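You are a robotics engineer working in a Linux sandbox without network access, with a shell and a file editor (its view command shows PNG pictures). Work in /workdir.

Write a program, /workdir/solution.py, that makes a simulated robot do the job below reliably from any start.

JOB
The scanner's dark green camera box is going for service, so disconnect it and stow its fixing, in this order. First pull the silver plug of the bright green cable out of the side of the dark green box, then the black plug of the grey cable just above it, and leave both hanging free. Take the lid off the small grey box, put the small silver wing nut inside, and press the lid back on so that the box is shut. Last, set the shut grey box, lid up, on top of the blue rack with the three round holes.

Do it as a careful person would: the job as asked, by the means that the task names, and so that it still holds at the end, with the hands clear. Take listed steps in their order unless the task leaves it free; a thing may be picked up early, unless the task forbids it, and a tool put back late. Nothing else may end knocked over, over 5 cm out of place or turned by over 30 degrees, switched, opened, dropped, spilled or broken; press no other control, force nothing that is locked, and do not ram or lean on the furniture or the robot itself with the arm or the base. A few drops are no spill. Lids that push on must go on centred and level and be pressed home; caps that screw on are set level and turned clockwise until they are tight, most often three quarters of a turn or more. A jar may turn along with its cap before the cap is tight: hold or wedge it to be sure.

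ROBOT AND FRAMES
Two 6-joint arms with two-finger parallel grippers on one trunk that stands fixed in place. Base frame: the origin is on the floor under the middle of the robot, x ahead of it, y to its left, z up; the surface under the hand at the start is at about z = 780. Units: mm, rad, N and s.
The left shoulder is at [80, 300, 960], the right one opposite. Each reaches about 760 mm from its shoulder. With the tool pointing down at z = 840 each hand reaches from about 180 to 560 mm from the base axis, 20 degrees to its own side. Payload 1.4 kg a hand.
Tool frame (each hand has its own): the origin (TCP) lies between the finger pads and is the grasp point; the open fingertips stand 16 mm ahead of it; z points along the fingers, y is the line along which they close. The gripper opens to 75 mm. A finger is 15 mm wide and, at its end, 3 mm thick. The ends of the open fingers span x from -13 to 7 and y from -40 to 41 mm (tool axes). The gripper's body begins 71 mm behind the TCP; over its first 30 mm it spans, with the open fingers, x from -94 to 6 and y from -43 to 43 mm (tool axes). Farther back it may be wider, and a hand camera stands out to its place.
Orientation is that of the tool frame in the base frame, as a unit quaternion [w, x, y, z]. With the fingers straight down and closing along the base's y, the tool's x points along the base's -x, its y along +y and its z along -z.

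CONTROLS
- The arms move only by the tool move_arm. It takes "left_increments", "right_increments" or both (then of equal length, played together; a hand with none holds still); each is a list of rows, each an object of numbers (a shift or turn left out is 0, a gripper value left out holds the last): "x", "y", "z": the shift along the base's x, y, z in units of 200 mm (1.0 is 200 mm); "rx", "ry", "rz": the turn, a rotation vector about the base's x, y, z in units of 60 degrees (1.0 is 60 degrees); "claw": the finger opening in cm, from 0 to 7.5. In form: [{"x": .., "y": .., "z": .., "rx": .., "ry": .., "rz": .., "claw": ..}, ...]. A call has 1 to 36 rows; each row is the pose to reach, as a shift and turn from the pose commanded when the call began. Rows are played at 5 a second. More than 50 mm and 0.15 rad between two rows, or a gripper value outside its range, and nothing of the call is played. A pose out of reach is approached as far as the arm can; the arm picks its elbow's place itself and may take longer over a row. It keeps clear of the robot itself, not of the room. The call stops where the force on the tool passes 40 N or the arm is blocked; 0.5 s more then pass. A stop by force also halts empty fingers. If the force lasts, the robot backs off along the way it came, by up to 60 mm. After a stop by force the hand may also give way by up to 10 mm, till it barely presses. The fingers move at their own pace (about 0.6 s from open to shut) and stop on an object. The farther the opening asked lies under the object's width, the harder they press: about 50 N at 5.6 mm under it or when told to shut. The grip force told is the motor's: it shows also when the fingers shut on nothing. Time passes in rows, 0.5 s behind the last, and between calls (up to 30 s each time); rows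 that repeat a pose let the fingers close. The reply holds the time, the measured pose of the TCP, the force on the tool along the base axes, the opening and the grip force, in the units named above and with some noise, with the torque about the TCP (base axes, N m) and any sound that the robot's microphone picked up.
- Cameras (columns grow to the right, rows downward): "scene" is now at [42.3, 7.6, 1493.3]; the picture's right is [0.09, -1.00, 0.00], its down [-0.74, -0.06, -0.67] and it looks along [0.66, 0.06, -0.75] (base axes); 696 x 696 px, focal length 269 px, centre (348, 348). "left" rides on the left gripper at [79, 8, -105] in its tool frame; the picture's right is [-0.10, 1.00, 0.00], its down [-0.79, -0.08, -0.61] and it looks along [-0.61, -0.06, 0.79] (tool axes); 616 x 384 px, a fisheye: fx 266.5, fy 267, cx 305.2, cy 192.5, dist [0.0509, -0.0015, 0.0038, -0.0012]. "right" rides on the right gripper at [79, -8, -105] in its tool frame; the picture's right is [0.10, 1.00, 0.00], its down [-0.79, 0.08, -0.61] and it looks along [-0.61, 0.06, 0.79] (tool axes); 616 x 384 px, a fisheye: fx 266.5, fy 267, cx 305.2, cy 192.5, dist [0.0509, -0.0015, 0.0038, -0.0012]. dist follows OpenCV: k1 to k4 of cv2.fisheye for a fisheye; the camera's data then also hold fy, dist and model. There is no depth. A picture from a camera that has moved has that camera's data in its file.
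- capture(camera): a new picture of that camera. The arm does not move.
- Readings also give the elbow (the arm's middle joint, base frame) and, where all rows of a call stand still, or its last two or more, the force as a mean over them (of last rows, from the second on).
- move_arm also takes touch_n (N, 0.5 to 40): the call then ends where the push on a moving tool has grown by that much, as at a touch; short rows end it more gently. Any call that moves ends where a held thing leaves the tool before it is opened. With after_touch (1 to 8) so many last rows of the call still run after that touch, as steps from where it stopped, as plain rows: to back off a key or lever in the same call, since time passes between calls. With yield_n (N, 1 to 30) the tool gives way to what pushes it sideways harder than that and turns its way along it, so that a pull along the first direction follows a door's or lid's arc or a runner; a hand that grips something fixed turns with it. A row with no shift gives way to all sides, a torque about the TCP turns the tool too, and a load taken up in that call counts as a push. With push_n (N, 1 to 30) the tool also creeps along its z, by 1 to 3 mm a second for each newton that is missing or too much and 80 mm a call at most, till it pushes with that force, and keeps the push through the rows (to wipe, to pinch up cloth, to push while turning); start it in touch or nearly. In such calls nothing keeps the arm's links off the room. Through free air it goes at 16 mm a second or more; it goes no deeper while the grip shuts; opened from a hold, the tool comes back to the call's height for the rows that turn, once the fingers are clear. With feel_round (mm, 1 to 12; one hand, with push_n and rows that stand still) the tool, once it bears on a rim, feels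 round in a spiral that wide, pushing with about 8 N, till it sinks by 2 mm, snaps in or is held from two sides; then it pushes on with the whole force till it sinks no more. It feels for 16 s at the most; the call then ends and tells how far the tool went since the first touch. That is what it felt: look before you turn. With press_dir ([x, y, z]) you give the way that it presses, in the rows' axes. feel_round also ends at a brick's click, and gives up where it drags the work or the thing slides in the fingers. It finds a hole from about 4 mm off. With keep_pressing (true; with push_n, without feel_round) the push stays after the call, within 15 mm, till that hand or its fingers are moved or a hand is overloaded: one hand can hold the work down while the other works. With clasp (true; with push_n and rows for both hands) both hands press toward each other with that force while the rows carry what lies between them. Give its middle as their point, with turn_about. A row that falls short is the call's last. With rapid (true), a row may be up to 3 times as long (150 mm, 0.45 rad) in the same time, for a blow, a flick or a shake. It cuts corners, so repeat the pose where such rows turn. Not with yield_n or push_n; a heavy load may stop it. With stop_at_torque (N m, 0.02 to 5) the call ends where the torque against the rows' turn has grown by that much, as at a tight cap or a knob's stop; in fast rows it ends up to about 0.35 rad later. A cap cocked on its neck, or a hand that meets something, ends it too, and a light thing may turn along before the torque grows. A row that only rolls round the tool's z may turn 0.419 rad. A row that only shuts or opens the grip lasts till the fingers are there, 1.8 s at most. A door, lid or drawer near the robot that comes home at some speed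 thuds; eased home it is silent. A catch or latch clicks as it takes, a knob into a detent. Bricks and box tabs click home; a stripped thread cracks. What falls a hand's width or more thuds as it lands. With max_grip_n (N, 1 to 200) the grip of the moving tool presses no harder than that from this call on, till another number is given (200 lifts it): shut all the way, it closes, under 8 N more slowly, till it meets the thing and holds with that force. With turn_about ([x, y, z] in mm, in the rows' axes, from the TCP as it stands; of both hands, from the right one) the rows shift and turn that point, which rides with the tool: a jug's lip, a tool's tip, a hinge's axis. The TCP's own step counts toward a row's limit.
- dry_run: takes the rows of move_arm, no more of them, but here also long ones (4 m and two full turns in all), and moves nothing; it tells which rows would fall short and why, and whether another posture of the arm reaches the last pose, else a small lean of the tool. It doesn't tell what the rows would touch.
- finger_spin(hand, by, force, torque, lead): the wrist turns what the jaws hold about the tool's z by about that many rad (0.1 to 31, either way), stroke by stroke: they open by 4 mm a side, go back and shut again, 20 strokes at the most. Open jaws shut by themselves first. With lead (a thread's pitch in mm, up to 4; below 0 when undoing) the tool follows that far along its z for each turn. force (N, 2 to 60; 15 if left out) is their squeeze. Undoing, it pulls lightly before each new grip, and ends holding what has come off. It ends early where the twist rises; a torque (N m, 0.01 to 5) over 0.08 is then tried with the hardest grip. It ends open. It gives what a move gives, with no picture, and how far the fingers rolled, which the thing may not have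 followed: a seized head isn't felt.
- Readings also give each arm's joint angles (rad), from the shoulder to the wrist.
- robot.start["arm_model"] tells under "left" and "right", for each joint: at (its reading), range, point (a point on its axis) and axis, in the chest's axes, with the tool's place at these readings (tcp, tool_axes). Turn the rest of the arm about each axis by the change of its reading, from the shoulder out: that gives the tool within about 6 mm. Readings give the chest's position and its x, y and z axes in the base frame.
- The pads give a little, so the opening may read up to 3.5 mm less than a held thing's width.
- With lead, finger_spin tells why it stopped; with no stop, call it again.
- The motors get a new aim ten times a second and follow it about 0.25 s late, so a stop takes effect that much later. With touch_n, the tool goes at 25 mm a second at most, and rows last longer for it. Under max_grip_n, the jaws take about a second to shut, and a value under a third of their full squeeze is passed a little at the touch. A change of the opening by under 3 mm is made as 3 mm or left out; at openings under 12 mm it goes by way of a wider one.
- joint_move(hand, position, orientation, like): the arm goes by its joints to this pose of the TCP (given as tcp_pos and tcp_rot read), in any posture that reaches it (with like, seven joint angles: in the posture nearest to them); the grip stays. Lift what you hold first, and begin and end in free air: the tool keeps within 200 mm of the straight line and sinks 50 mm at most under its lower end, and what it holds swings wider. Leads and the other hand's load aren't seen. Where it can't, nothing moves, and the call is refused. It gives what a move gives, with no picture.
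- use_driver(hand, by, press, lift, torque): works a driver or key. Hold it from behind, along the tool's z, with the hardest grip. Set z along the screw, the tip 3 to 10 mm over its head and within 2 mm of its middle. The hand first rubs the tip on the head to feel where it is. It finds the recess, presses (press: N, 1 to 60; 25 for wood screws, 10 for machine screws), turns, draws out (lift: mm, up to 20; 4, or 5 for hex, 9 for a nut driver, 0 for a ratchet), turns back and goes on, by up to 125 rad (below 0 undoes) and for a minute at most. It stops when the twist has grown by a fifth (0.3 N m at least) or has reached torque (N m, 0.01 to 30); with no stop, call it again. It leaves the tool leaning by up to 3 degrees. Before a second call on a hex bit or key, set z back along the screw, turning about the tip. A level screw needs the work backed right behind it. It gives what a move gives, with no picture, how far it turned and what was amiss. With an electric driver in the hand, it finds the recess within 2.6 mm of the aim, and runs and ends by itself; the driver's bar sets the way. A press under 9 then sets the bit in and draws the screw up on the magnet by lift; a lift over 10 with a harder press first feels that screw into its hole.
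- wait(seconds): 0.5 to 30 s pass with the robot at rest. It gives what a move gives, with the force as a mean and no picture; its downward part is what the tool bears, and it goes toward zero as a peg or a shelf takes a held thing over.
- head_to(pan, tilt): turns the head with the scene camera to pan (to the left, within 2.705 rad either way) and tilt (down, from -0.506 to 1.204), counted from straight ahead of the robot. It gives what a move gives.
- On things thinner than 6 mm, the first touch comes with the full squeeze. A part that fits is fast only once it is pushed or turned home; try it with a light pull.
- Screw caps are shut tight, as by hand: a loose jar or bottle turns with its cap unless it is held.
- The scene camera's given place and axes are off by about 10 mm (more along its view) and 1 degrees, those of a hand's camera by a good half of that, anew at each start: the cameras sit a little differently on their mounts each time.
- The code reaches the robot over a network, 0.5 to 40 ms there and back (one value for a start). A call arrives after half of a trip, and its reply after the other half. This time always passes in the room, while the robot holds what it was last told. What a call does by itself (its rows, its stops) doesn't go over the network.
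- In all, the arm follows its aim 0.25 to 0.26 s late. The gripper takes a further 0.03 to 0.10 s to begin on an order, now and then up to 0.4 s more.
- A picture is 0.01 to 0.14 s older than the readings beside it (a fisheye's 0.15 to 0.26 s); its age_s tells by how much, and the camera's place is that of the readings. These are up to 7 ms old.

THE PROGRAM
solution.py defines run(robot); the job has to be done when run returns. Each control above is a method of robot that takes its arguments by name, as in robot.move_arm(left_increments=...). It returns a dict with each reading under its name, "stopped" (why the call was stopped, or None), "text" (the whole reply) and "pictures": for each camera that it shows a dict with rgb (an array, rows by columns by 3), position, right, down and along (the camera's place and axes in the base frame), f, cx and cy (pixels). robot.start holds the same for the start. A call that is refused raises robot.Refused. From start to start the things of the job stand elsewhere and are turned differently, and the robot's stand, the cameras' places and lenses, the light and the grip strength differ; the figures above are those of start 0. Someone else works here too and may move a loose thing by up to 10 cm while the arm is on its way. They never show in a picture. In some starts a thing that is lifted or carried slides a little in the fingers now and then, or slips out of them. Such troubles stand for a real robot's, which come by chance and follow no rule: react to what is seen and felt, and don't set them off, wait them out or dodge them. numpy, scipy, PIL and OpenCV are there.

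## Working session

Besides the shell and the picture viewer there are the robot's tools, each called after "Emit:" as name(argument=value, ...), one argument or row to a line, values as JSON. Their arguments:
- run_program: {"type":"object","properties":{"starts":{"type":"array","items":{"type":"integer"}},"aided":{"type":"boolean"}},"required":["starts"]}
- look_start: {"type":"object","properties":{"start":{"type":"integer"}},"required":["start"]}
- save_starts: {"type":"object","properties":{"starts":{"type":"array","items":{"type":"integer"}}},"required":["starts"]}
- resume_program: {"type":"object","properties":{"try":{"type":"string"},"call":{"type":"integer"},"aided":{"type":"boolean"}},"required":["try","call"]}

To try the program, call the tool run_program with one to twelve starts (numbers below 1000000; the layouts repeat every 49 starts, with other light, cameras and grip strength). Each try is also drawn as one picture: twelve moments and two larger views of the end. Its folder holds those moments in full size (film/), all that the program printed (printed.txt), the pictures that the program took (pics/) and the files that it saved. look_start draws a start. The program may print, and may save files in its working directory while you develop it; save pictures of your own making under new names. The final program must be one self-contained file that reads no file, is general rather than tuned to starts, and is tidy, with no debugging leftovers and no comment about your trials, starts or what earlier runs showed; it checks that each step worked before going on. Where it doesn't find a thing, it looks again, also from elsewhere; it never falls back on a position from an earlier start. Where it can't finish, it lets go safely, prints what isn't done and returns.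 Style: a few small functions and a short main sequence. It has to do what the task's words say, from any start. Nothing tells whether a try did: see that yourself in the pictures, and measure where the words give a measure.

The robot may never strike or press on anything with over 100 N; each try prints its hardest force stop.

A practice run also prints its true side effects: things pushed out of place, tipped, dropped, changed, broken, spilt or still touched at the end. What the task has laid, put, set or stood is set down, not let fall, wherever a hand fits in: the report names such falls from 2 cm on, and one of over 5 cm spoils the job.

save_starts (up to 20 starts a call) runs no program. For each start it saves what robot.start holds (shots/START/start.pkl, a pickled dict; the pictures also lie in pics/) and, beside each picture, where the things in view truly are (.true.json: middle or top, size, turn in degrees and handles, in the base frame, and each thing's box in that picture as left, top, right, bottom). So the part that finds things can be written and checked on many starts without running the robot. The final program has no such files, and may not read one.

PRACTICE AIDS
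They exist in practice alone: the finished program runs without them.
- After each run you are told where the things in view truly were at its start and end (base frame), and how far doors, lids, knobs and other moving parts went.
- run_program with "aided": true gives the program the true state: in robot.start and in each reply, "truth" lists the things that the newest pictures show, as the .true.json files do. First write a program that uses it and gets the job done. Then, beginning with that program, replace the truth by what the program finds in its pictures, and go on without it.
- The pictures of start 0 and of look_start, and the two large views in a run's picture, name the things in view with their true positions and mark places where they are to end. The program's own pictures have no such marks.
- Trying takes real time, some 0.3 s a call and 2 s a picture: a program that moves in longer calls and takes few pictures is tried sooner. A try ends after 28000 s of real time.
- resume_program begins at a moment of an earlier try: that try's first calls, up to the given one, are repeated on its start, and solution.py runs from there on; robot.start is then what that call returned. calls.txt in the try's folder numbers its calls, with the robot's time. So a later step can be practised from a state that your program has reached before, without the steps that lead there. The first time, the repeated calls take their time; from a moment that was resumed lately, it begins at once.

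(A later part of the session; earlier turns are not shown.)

Emit:
run_program(
  starts=[196,198,200,203,205,207,211,214,217,223,226,229],
)

```text
start 196: the program ran to its end; ended at 360 s after 264 calls; force stops 0; side effects: none; picture: runs/081_start196/film.png
truly, at the start (base frame, mm): data plug middle [650.0, 276.0, 1226.0], turned -120.0 degrees; trigger plug middle [659.0, 281.0, 1268.0], turned -120.0 degrees; parts box middle [460.0, -152.0, 802.0], turned -90.0 degrees; wing nut middle [542.0, -19.0, 790.0], turned 50.0 degrees; blue component rack middle [733.0, -178.0, 830.0], turned 160.0 degrees; parts box lid middle [460.0, 298.0, 835.0], turned -90.0 degrees; parts box middle [460.0, 298.0, 802.0], turned -90.0 degrees; parts box lid middle [460.0, -152.0, 835.0], turned -90.0 degrees; black scanner lead middle [762.0, 497.0, 937.0]; black link cable middle [707.0, 439.0, 1161.0]; green data cable middle [654.0, 341.0, 1241.0]; camera box data socket middle [679.0, 259.0, 1226.0], slid to -0.0 (shut 0.0, open 0.0)
truly, at the end (base frame, mm): data plug middle [653.0, 295.0, 1178.0], turned -129.0 degrees; trigger plug middle [657.0, 301.0, 1233.0], turned -123.0 degrees; parts box middle [681.0, -153.0, 848.0], turned -60.0 degrees; blue component rack middle [733.0, -178.0, 830.0], turned 160.0 degrees
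truly, parts that move: camera box data socket slides from 0 (shut) to 0 (open) mm: -0 at the start, -0 to -0 on the way, 0 at the end; camera box trigger socket slides from 0 (shut) to 0 (open) mm: 0 at the start, 0 to 0 on the way, 0 at the end
The job is done.

start 198: the program ran to its end; ended at 374 s after 250 calls; force stops 0; side effects: none; picture: runs/081_start198/film.png
truly, at the start (base frame, mm): data plug middle [650.0, 226.0, 1226.0], turned -120.0 degrees; trigger plug middle [659.0, 231.0, 1268.0], turned -120.0 degrees; parts box middle [460.0, -205.0, 802.0], turned -90.0 degrees; wing nut middle [472.0, -71.0, 790.0], turned 54.0 degrees; blue component rack middle [780.0, -261.0, 830.0], turned -153.0 degrees; parts box lid middle [460.0, 245.0, 835.0], turned -90.0 degrees; parts box middle [460.0, 245.0, 802.0], turned -90.0 degrees; parts box lid middle [460.0, -205.0, 835.0], turned -90.0 degrees; black scanner lead middle [762.0, 447.0, 937.0]; spray can button middle [655.0, 615.0, 927.0], slid to -0.0 (shut 0.0, open 4.0); matting spray can middle [655.0, 615.0, 848.0], turned -90.0 degrees; black link cable middle [707.0, 389.0, 1161.0]; green data cable middle [654.0, 291.0, 1241.0]
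truly, at the end (base frame, mm): data plug middle [653.0, 245.0, 1178.0], turned -128.0 degrees; trigger plug middle [657.0, 252.0, 1232.0], turned -124.0 degrees; parts box middle [724.0, -277.0, 848.0], turned -103.0 degrees; wing nut middle [720.0, -275.0, 840.0], turned -11.0 degrees; blue component rack middle [780.0, -261.0, 830.0], turned -153.0 degrees; gauge block middle [420.0, 770.0, 794.0], turned -85.0 degrees
truly, parts that move: spray can button slides from 0 (shut) to 4 (open) mm: -0 at the start, -0 to -0 on the way, -0 at the end; camera box data socket slides from 0 (shut) to 0 (open) mm: -0 at the start, -0 to -0 on the way, 0 at the end; camera box trigger socket slides from 0 (shut) to 0 (open) mm: 0 at the start, 0 to 0 on the way, 0 at the end
The job is done.

start 200: the program ran to its end; ended at 338 s after 254 calls; force stops 0; side effects: none; picture: runs/081_start200/film.png
truly, at the start (base frame, mm): data plug middle [650.0, 276.0, 1226.0], turned -120.0 degrees; trigger plug middle [659.0, 281.0, 1268.0], turned -120.0 degrees; parts box middle [460.0, 32.0, 802.0], turned -90.0 degrees; wing nut middle [447.0, 193.0, 790.0], turned 170.0 degrees; blue component rack middle [667.0, -184.0, 830.0], turned -14.0 degrees; parts box lid middle [460.0, 482.0, 835.0], turned -90.0 degrees; parts box middle [460.0, 482.0, 802.0], turned -90.0 degrees; parts box lid middle [460.0, 32.0, 835.0], turned -90.0 degrees; black scanner lead middle [762.0, 497.0, 937.0]; black link cable middle [707.0, 439.0, 1161.0]; green data cable middle [654.0, 341.0, 1241.0]; camera box data socket middle [679.0, 259.0, 1226.0], slid to -0.0 (shut 0.0, open 0.0)
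truly, at the end (base frame, mm): data plug middle [653.0, 295.0, 1178.0], turned -128.0 degrees; trigger plug middle [655.0, 299.0, 1233.0], turned -126.0 degrees; parts box middle [610.0, -167.0, 848.0], turned -144.0 degrees; blue component rack middle [667.0, -184.0, 830.0], turned -14.0 degrees; parts box lid middle [460.0, 482.0, 835.0], turned -90.0 degrees
truly, parts that move: camera box data socket slides from 0 (shut) to 0 (open) mm: -0 at the start, -0 to -0 on the way, 0 at the end; camera box trigger socket slides from 0 (shut) to 0 (open) mm: 0 at the start, 0 to 0 on the way, 0 at the end; spray can button slides from 0 (shut) to 4 (open) mm: -0 at the start, -0 to -0 on the way, -0 at the end
The job is done.

start 203: the program ran to its end; ended at 385 s after 268 calls; force stops 0; side effects: none; picture: runs/081_start203/film.png
truly, at the start (base frame, mm): data plug middle [650.0, 176.0, 1226.0], turned -120.0 degrees; trigger plug middle [659.0, 181.0, 1268.0], turned -120.0 degrees; parts box middle [460.0, -22.0, 802.0], turned -90.0 degrees; wing nut middle [461.0, 128.0, 790.0], turned 7.0 degrees; blue component rack middle [700.0, -155.0, 830.0], turned -137.0 degrees; parts box lid middle [460.0, 428.0, 835.0], turned -90.0 degrees; parts box middle [460.0, 428.0, 802.0], turned -90.0 degrees; parts box lid middle [460.0, -22.0, 835.0], turned -90.0 degrees; spray can button middle [655.0, 565.0, 927.0], slid to -0.0 (shut 0.0, open 4.0); matting spray can middle [655.0, 565.0, 848.0], turned -90.0 degrees; black scanner lead middle [762.0, 397.0, 937.0]; black link cable middle [707.0, 339.0, 1161.0]; gauge block middle [420.0, 720.0, 794.0], turned -85.0 degrees; green data cable middle [654.0, 241.0, 1241.0]
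truly, at the end (base frame, mm): data plug middle [653.0, 195.0, 1178.0], turned -128.0 degrees; trigger plug middle [656.0, 199.0, 1232.0], turned -126.0 degrees; parts box middle [651.0, -196.0, 848.0], turned -97.0 degrees; wing nut middle [655.0, -208.0, 840.0], turned -103.0 degrees; blue component rack middle [700.0, -155.0, 830.0], turned -137.0 degrees; gauge block middle [420.0, 720.0, 794.0], turned -85.0 degrees
truly, parts that move: spray can button slides from 0 (shut) to 4 (open) mm: -0 at the start, -0 to -0 on the way, -0 at the end; camera box data socket slides from 0 (shut) to 0 (open) mm: -0 at the start, -0 to -0 on the way, 0 at the end; camera box trigger socket slides from 0 (shut) to 0 (open) mm: 0 at the start, 0 to 0 on the way, 0 at the end
The job is done.

start 205: the program ran to its end; ended at 380 s after 254 calls; force stops 0; side effects: none; picture: runs/081_start205/film.png
truly, at the start (base frame, mm): data plug middle [550.0, 226.0, 1226.0], turned -120.0 degrees; trigger plug middle [559.0, 231.0, 1268.0], turned -120.0 degrees; parts box middle [439.0, -50.0, 802.0], turned -90.0 degrees; wing nut middle [432.0, 56.0, 790.0], turned 63.0 degrees; blue component rack middle [739.0, -214.0, 830.0], turned -92.0 degrees; parts box lid middle [439.0, 400.0, 835.0], turned -90.0 degrees; parts box middle [439.0, 400.0, 802.0], turned -90.0 degrees; parts box lid middle [439.0, -50.0, 835.0], turned -90.0 degrees; black scanner lead middle [662.0, 447.0, 937.0]; black link cable middle [607.0, 389.0, 1161.0]; spray can button middle [555.0, 615.0, 927.0], slid to -0.0 (shut 0.0, open 4.0); matting spray can middle [555.0, 615.0, 848.0], turned -90.0 degrees; green data cable middle [554.0, 291.0, 1241.0]; camera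 box data socket middle [579.0, 209.0, 1226.0], slid to -0.0 (shut 0.0, open 0.0); grey trigger cable middle [554.0, 282.0, 1270.0]; camera box trigger socket middle [587.0, 215.0, 1268.0], slid to 0.0 (shut 0.0, open 0.0)
truly, at the end (base frame, mm): data plug middle [553.0, 245.0, 1178.0], turned -128.0 degrees; trigger plug middle [555.0, 252.0, 1229.0], turned -127.0 degrees; parts box middle [735.0, -271.0, 848.0], turned -1.0 degrees; blue component rack middle [739.0, -214.0, 830.0], turned -92.0 degrees; sponge middle [410.0, 780.0, 796.0]; parts box lid middle [439.0, 400.0, 835.0], turned -90.0 degrees; parts box middle [439.0, 400.0, 802.0], turned -90.0 degrees
truly, parts that move: spray can button slides from 0 (shut) to 4 (open) mm: -0 at the start, -0 to -0 on the way, -0 at the end; camera box data socket slides from 0 (shut) to 0 (open) mm: -0 at the start, -0 to -0 on the way, 0 at the end; camera box trigger socket slides from 0 (shut) to 0 (open) mm: 0 at the start, 0 to 0 on the way, 0 at the end; turning ring rack turns from 0 (shut) to 180 (open) degrees: -0 at the start, -0 to -0 on the way, -0 at the end; fourth neck screw shank slides from 0 (shut) to 2 (open) mm: 0 at the start, 0 to 0 on the way, 0 at the end; fourth neck clamp screw turns from 0 (shut) to 720 (open) degrees: 0 at the start, 0 to 0 on the way, 0 at the end
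The job is done.

start 207: the program ran to its end; ended at 404 s after 288 calls; force stops 0; side effects: none; picture: runs/081_start207/film.png
truly, at the start (base frame, mm): data plug middle [650.0, 276.0, 1226.0], turned -120.0 degrees; trigger plug middle [659.0, 281.0, 1268.0], turned -120.0 degrees; parts box middle [460.0, 81.0, 802.0], turned -90.0 degrees; wing nut middle [558.0, 258.0, 790.0], turned -45.0 degrees; blue component rack middle [743.0, -9.0, 830.0], turned 135.0 degrees; parts box lid middle [460.0, 81.0, 835.0], turned -90.0 degrees; parts box lid middle [460.0, 531.0, 835.0], turned -90.0 degrees; parts box middle [460.0, 531.0, 802.0], turned -90.0 degrees; black scanner lead middle [762.0, 497.0, 937.0]; black link cable middle [707.0, 439.0, 1161.0]; green data cable middle [654.0, 341.0, 1241.0]; camera box data socket middle [679.0, 259.0, 1226.0], slid to -0.0 (shut 0.0, open 0.0); spray can button middle [655.0, 665.0, 927.0], slid to -0.0 (shut 0.0, open 4.0)
truly, at the end (base frame, mm): data plug middle [653.0, 295.0, 1178.0], turned -128.0 degrees; trigger plug middle [654.0, 299.0, 1233.0], turned -126.0 degrees; parts box middle [687.0, 22.0, 848.0], turned -153.0 degrees; blue component rack middle [743.0, -9.0, 830.0], turned 135.0 degrees; parts box lid middle [460.0, 531.0, 835.0], turned -90.0 degrees
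truly, parts that move: camera box data socket slides from 0 (shut) to 0 (open) mm: -0 at the start, -0 to -0 on the way, 0 at the end; spray can button slides from 0 (shut) to 4 (open) mm: -0 at the start, -0 to -0 on the way, -0 at the end; camera box trigger socket slides from 0 (shut) to 0 (open) mm: 0 at the start, 0 to 0 on the way, 0 at the end
The job is done.

start 211: the program ran to its end; ended at 351 s after 267 calls; force stops 0; side effects: none; picture: runs/081_start211/film.png
truly, at the start (base frame, mm): data plug middle [650.0, 176.0, 1226.0], turned -120.0 degrees; trigger plug middle [659.0, 181.0, 1268.0], turned -120.0 degrees; parts box middle [383.0, -100.0, 802.0], turned -90.0 degrees; wing nut middle [385.0, 89.0, 790.0], turned 133.0 degrees; blue component rack middle [652.0, -109.0, 830.0], turned 144.0 degrees; parts box lid middle [383.0, 350.0, 835.0], turned -90.0 degrees; parts box middle [383.0, 350.0, 802.0], turned -90.0 degrees; parts box lid middle [383.0, -100.0, 835.0], turned -90.0 degrees; matting spray can middle [655.0, 565.0, 848.0], turned -90.0 degrees; spray can button middle [655.0, 565.0, 927.0], slid to -0.0 (shut 0.0, open 4.0); black scanner lead middle [762.0, 397.0, 937.0]; black link cable middle [707.0, 339.0, 1161.0]; gauge block middle [420.0, 720.0, 794.0], turned -85.0 degrees; green data cable middle [654.0, 241.0, 1241.0]
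truly, at the end (base frame, mm): data plug middle [653.0, 195.0, 1178.0], turned -128.0 degrees; trigger plug middle [656.0, 199.0, 1229.0], turned -128.0 degrees; parts box middle [611.0, -67.0, 848.0], turned -77.0 degrees; blue component rack middle [652.0, -109.0, 830.0], turned 144.0 degrees; gauge block middle [420.0, 720.0, 794.0], turned -85.0 degrees; parts box lid middle [383.0, 350.0, 835.0], turned -90.0 degrees; parts box middle [383.0, 350.0, 802.0], turned -90.0 degrees; gauge block middle [420.0, 785.0, 791.0], turned -89.0 degrees; gauge block tray middle [420.0, 785.0, 784.0], turned -90.0 degrees
truly, parts that move: spray can button slides from 0 (shut) to 4 (open) mm: -0 at the start, -0 to -0 on the way, -0 at the end; camera box data socket slides from 0 (shut) to 0 (open) mm: -0 at the start, -0 to -0 on the way, 0 at the end; camera box trigger socket slides from 0 (shut) to 0 (open) mm: 0 at the start, 0 to 0 on the way, 0 at the end
The job is done.

start 214: the program ran to its end; ended at 372 s after 255 calls; force stops 0; side effects: none; picture: runs/081_start214/film.png
truly, at the start (base frame, mm): data plug middle [650.0, 276.0, 1226.0], turned -120.0 degrees; trigger plug middle [659.0, 281.0, 1268.0], turned -120.0 degrees; parts box middle [460.0, -137.0, 802.0], turned -90.0 degrees; wing nut middle [479.0, -23.0, 790.0], turned -46.0 degrees; blue component rack middle [759.0, -278.0, 830.0], turned -23.0 degrees; parts box lid middle [460.0, 313.0, 835.0], turned -90.0 degrees; parts box middle [460.0, 313.0, 802.0], turned -90.0 degrees; parts box lid middle [460.0, -137.0, 835.0], turned -90.0 degrees; black scanner lead middle [762.0, 497.0, 937.0]; black link cable middle [707.0, 439.0, 1161.0]; green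 data cable middle [654.0, 341.0, 1241.0]; camera box data socket middle [679.0, 259.0, 1226.0], slid to -0.0 (shut 0.0, open 0.0)
truly, at the end (base frame, mm): data plug middle [653.0, 295.0, 1178.0], turned -128.0 degrees; trigger plug middle [656.0, 301.0, 1231.0], turned -126.0 degrees; parts box middle [704.0, -251.0, 848.0], turned -63.0 degrees; wing nut middle [702.0, -252.0, 840.0], turned -65.0 degrees; blue component rack middle [759.0, -278.0, 830.0], turned -23.0 degrees
truly, parts that move: camera box data socket slides from 0 (shut) to 0 (open) mm: -0 at the start, -0 to -0 on the way, 0 at the end; camera box trigger socket slides from 0 (shut) to 0 (open) mm: 0 at the start, 0 to 0 on the way, 0 at the end
The job is done.

start 217: the program ran to its end; ended at 420 s after 296 calls; force stops 0; side effects: none; picture: runs/081_start217/film.png
truly, at the start (base frame, mm): data plug middle [650.0, 276.0, 1226.0], turned -120.0 degrees; trigger plug middle [659.0, 281.0, 1268.0], turned -120.0 degrees; parts box middle [460.0, -151.0, 802.0], turned -90.0 degrees; wing nut middle [504.0, -5.0, 790.0], turned -150.0 degrees; blue component rack middle [662.0, -191.0, 830.0], turned -93.0 degrees; parts box lid middle [460.0, 299.0, 835.0], turned -90.0 degrees; parts box middle [460.0, 299.0, 802.0], turned -90.0 degrees; parts box lid middle [460.0, -151.0, 835.0], turned -90.0 degrees; black scanner lead middle [762.0, 497.0, 937.0]; black link cable middle [707.0, 439.0, 1161.0]; green data cable middle [654.0, 341.0, 1241.0]; camera box data socket middle [679.0, 259.0, 1226.0], slid to -0.0 (shut 0.0, open 0.0)
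truly, at the end (base frame, mm): data plug middle [652.0, 295.0, 1178.0], turned -129.0 degrees; trigger plug middle [655.0, 300.0, 1230.0], turned -127.0 degrees; parts box middle [660.0, -254.0, 848.0], turned -73.0 degrees; wing nut middle [653.0, -236.0, 840.0], turned 109.0 degrees; blue component rack middle [662.0, -191.0, 830.0], turned -93.0 degrees
truly, parts that move: camera box data socket slides from 0 (shut) to 0 (open) mm: -0 at the start, -0 to -0 on the way, 0 at the end; camera box trigger socket slides from 0 (shut) to 0 (open) mm: 0 at the start, 0 to 0 on the way, 0 at the end
Could not put the wing nut in the box: the wing nut is not where it was seen
The job is done.

start 223: the program ran to its end; ended at 366 s after 261 calls; force stops 0; side effects: none; picture: runs/081_start223/film.png
truly, at the start (base frame, mm): data plug middle [600.0, 226.0, 1226.0], turned -120.0 degrees; trigger plug middle [609.0, 231.0, 1268.0], turned -120.0 degrees; parts box middle [332.0, -50.0, 802.0], turned -90.0 degrees; wing nut middle [310.0, 147.0, 790.0], turned -72.0 degrees; blue component rack middle [569.0, -143.0, 830.0], turned 119.0 degrees; parts box lid middle [332.0, 400.0, 835.0], turned -90.0 degrees; parts box middle [332.0, 400.0, 802.0], turned -90.0 degrees; parts box lid middle [332.0, -50.0, 835.0], turned -90.0 degrees; black scanner lead middle [712.0, 447.0, 937.0]; spray can button middle [605.0, 615.0, 927.0], slid to -0.0 (shut 0.0, open 4.0); matting spray can middle [605.0, 615.0, 848.0], turned -90.0 degrees; black link cable middle [657.0, 389.0, 1161.0]; green data cable middle [604.0, 291.0, 1241.0]; camera box data socket middle [629.0, 209.0, 1226.0], slid to -0.0 (shut 0.0, open 0.0); grey trigger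 cable middle [604.0, 282.0, 1270.0]
truly, at the end (base frame, mm): data plug middle [603.0, 245.0, 1178.0], turned -128.0 degrees; trigger plug middle [607.0, 252.0, 1231.0], turned -124.0 degrees; parts box middle [604.0, -194.0, 848.0], turned -101.0 degrees; blue component rack middle [569.0, -143.0, 830.0], turned 119.0 degrees; parts box lid middle [332.0, 400.0, 835.0], turned -90.0 degrees; parts box middle [332.0, 400.0, 802.0], turned -90.0 degrees; gauge block middle [370.0, 770.0, 794.0], turned -85.0 degrees; gauge block middle [370.0, 835.0, 791.0], turned -89.0 degrees; gauge block tray middle [370.0, 835.0, 784.0], turned -90.0 degrees
truly, parts that move: spray can button slides from 0 (shut) to 4 (open) mm: -0 at the start, -0 to -0 on the way, -0 at the end; camera box data socket slides from 0 (shut) to 0 (open) mm: -0 at the start, -0 to -0 on the way, 0 at the end; camera box trigger socket slides from 0 (shut) to 0 (open) mm: 0 at the start, 0 to 0 on the way, 0 at the end
The job is done.

start 226: the program ran to its end; ended at 407 s after 263 calls; force stops 0; side effects: none; picture: runs/081_start226/film.png
truly, at the start (base frame, mm): data plug middle [650.0, 226.0, 1226.0], turned -120.0 degrees; trigger plug middle [659.0, 231.0, 1268.0], turned -120.0 degrees; parts box middle [460.0, 72.0, 802.0], turned -90.0 degrees; wing nut middle [409.0, 160.0, 790.0], turned 158.0 degrees; blue component rack middle [716.0, -156.0, 830.0], turned -119.0 degrees; parts box lid middle [460.0, 522.0, 835.0], turned -90.0 degrees; parts box lid middle [460.0, 72.0, 835.0], turned -90.0 degrees; parts box middle [460.0, 522.0, 802.0], turned -90.0 degrees; black scanner lead middle [762.0, 447.0, 937.0]; spray can button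 middle [655.0, 615.0, 927.0], slid to -0.0 (shut 0.0, open 4.0); matting spray can middle [655.0, 615.0, 848.0], turned -90.0 degrees; black link cable middle [707.0, 389.0, 1161.0]; green data cable middle [654.0, 291.0, 1241.0]
truly, at the end (base frame, mm): data plug middle [653.0, 245.0, 1178.0], turned -128.0 degrees; trigger plug middle [656.0, 250.0, 1233.0], turned -125.0 degrees; parts box middle [688.0, -208.0, 848.0], turned 179.0 degrees; blue component rack middle [716.0, -156.0, 830.0], turned -119.0 degrees; parts box lid middle [460.0, 522.0, 835.0], turned -90.0 degrees; gauge block middle [420.0, 770.0, 794.0], turned -85.0 degrees; parts box middle [460.0, 522.0, 802.0], turned -90.0 degrees
truly, parts that move: spray can button slides from 0 (shut) to 4 (open) mm: -0 at the start, -0 to -0 on the way, -0 at the end; camera box data socket slides from 0 (shut) to 0 (open) mm: -0 at the start, -0 to -0 on the way, 0 at the end; camera box trigger socket slides from 0 (shut) to 0 (open) mm: 0 at the start, 0 to 0 on the way, 0 at the end; calibrate key slides from 0 (shut) to 3 (open) mm: -0 at the start, -0 to -0 on the way, -0 at the end
The job is done.

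start 229: the program ran to its end; ended at 487 s after 280 calls; force stops 0; side effects: none; picture: runs/081_start229/film.png
truly, at the start (base frame, mm): data plug middle [700.0, 226.0, 1226.0], turned -120.0 degrees; trigger plug middle [709.0, 231.0, 1268.0], turned -120.0 degrees; parts box middle [510.0, 22.0, 802.0], turned -90.0 degrees; wing nut middle [426.0, 230.0, 790.0], turned 151.0 degrees; blue component rack middle [776.0, -206.0, 830.0], turned 171.0 degrees; parts box lid middle [510.0, 472.0, 835.0], turned -90.0 degrees; parts box middle [510.0, 472.0, 802.0], turned -90.0 degrees; parts box lid middle [510.0, 22.0, 835.0], turned -90.0 degrees; black scanner lead middle [812.0, 447.0, 937.0]; spray can button middle [705.0, 615.0, 927.0], slid to -0.0 (shut 0.0, open 4.0); matting spray can middle [705.0, 615.0, 848.0], turned -90.0 degrees
truly, at the end (base frame, mm): data plug middle [703.0, 245.0, 1178.0], turned -129.0 degrees; trigger plug middle [706.0, 252.0, 1231.0], turned -126.0 degrees; parts box middle [715.0, -208.0, 848.0], turned -151.0 degrees; blue component rack middle [776.0, -206.0, 830.0], turned 171.0 degrees
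truly, parts that move: spray can button slides from 0 (shut) to 4 (open) mm: -0 at the start, -0 to -0 on the way, -0 at the end; camera box data socket slides from 0 (shut) to 0 (open) mm: -0 at the start, -0 to -0 on the way, 0 at the end; camera box trigger socket slides from 0 (shut) to 0 (open) mm: 0 at the start, 0 to 0 on the way, 0 at the end
The job is done.
```

```bash
cd /workdir && python dev/verify.py $(for s in 196 198 200 203 205 207 211 214 217 223 226 229; do echo 081_start$s; done)
```

```text
(no output)
```

View /workdir/dev/verify.png

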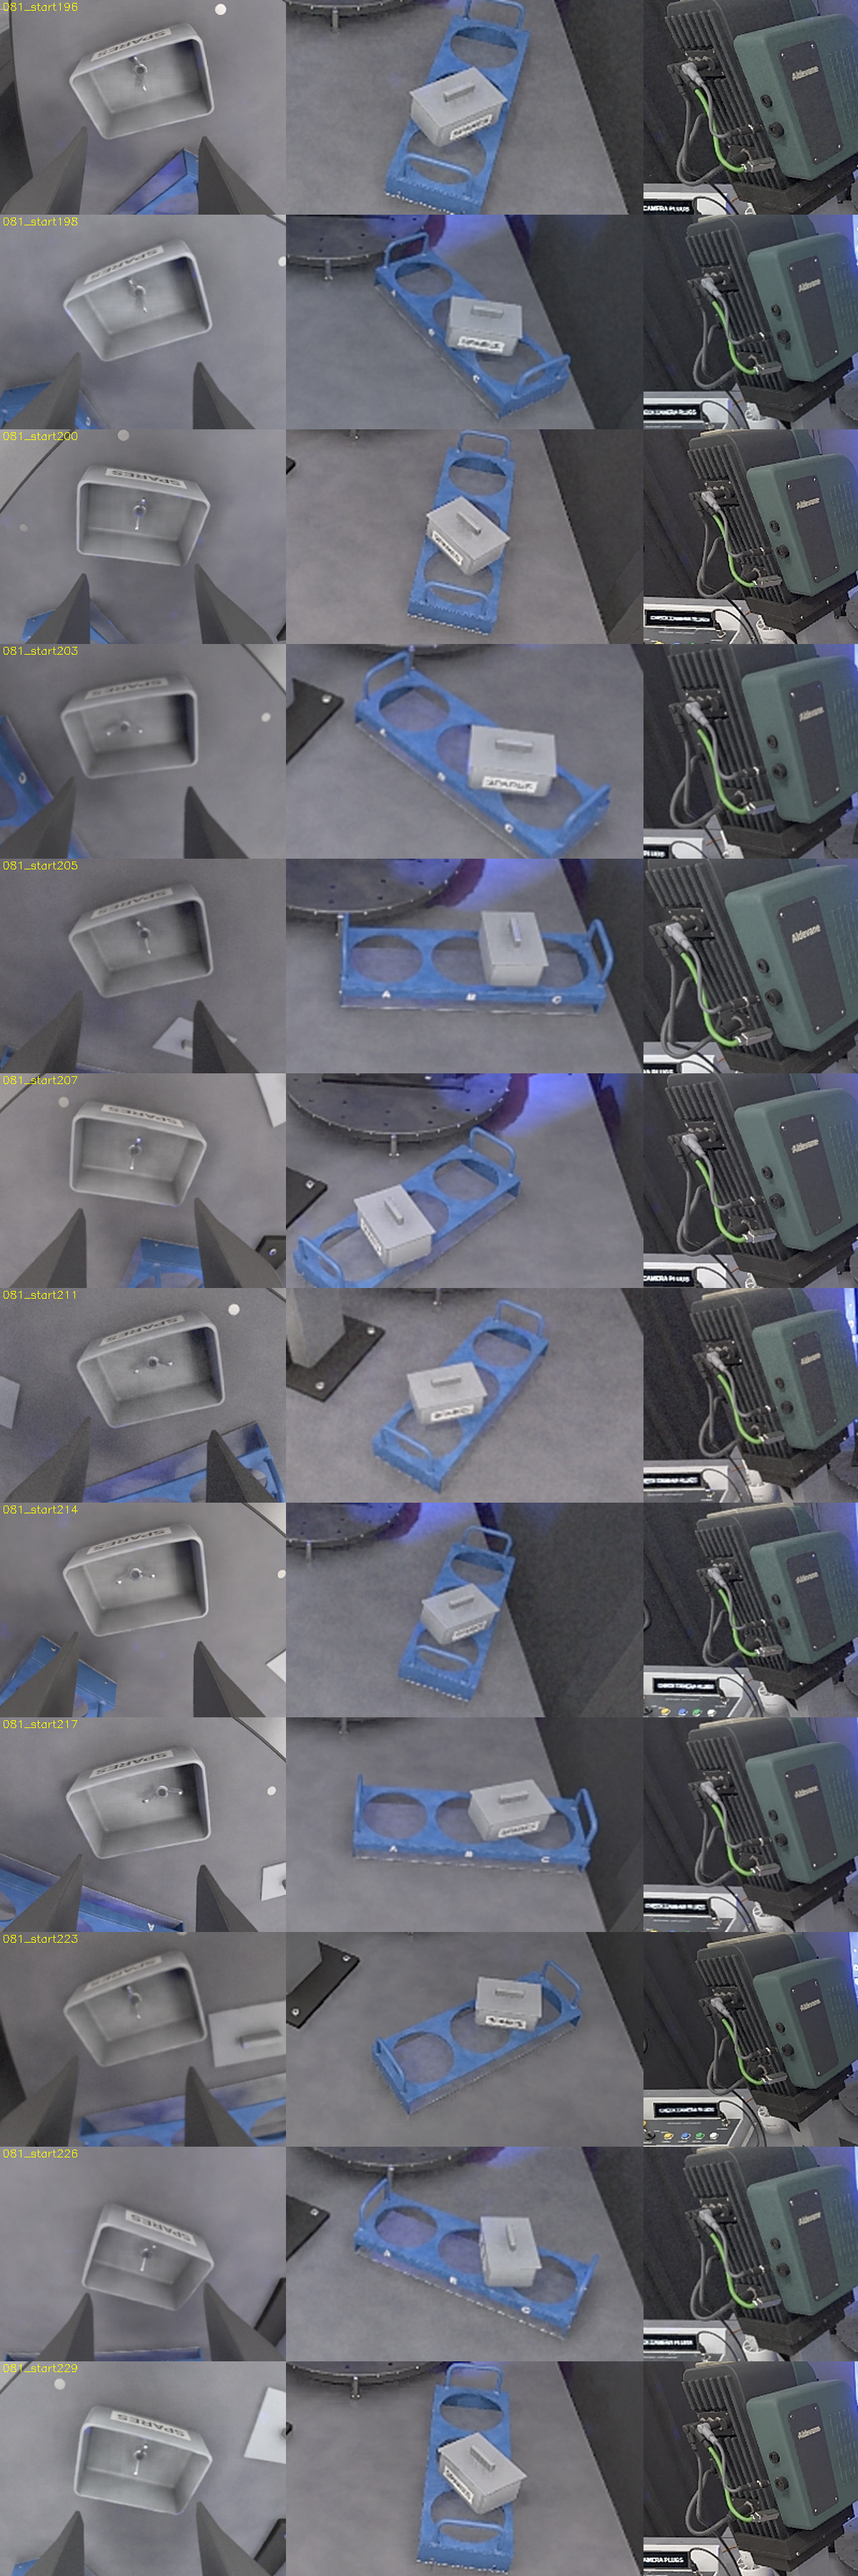

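```bash
cd /workdir && ls runs/080_start141/pics/*.png | xargs -n1 basename | tr '\n' ' '; cat runs/080_start141/printed.txt; cat dev/pp.py
```

```text
000_left.png 000_right.png 000_scene.png 007_left.png 011_left.png 030_left.png 035_left.png 058_scene.png 067_right.png 071_right.png 090_scene.png 099_right.png 104_right.png 113_right.png 131_left.png 153_right.png 171_scene.png 179_right.png 186_right.png 191_right.png 218_scene.png 226_right.png 231_scene.png 239_right.png 242_right.png 252_right.png 265_right.png 280_scene.png 289_right.png 295_right.png 298_right.png 310_scene.png 333_scene.png Could not take the lid off the box: a move ended early: stopped in row 4 (right hand): the held thing left the tool; the commanded pose is now the measured one
Could not let go: a move ended early: stopped in row 1 (right hand): the held thing left the tool; the commanded pose is now the measured one
The job is done.
exec(open('/workdir/dev/d.py').read())
ims=[]
for a in sys.argv[3:]:
    n,*c=a.split(':'); p=pickle.load(open(f'/workdir/runs/{sys.argv[1]}/d/{int(n):03d}.pic','rb')); im=np.uint8(255*(np.array(p['rgb'])/255)**.65)
    if c: l,t,r,b=map(int,c[0].split(',')); im=cv2.resize(im[t:b,l:r],None,fx=384/(b-t),fy=384/(b-t),interpolation=cv2.INTER_CUBIC)
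    im=np.ascontiguousarray(im); cv2.putText(im,n,(3,12),0,.45,(255,255,0),1); ims.append(im)
tile(ims,int(sys.argv[2]))
```

```bash
cd /workdir && for r in 080_start171 081_start217; do ls runs/$r/pics/*.png | xargs -n1 basename | tr '\n' ' '; echo; done; python - <<'E'
import glob, numpy as np, cv2
from PIL import Image
def g(f):
    im=(255*(np.array(Image.open(f).convert('RGB'))/255)**.65).astype(np.uint8)
    if 'scene' in f: im=cv2.resize(im[270:462,190:498],(616,384),interpolation=cv2.INTER_CUBIC)
    im=np.ascontiguousarray(im); cv2.putText(im,f[5:].replace('/pics',''),(3,14),0,.5,(255,255,0),1); return cv2.resize(im,(462,288),interpolation=cv2.INTER_AREA)
rows=[np.hstack([g(f'runs/080_start141/pics/{n}.png') for n in ('058_scene','071_right','090_scene','113_right')])]
for r in ('080_start171','081_start217'):
    fs=sorted(glob.glob(f'runs/{r}/pics/*.png')); sc=[i for i,f in enumerate(fs) if 'scene' in f]
    a,b=sc[2],sc[3]
    rows.append(np.hstack([g(fs[i]) for i in (a,b-2,b-1,b)]))
Image.fromarray(np.vstack(rows)).save('dev/retry2.png')
E
```

```text
000_left.png 000_right.png 000_scene.png 007_left.png 011_left.png 027_left.png 031_left.png 053_scene.png 062_left.png 065_left.png 073_left.png 091_right.png 115_left.png 131_scene.png 139_left.png 145_left.png 150_left.png 160_scene.png 168_left.png 175_left.png 180_left.png 204_scene.png 213_left.png 219_scene.png 228_left.png 231_left.png 242_left.png 262_left.png 279_scene.png 286_right.png 292_right.png 297_right.png 312_scene.png 329_scene.png 
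000_left.png 000_right.png 000_scene.png 007_left.png 013_left.png 030_left.png 037_left.png 058_scene.png 067_right.png 071_right.png 079_right.png 095_left.png 118_right.png 141_scene.png 149_right.png 154_right.png 160_right.png 170_scene.png 178_right.png 184_right.png 191_right.png 217_scene.png 224_right.png 230_scene.png 237_right.png 241_right.png 251_right.png 267_right.png 283_scene.png 291_right.png 297_right.png 300_right.png 314_scene.png 334_scene.png 
```

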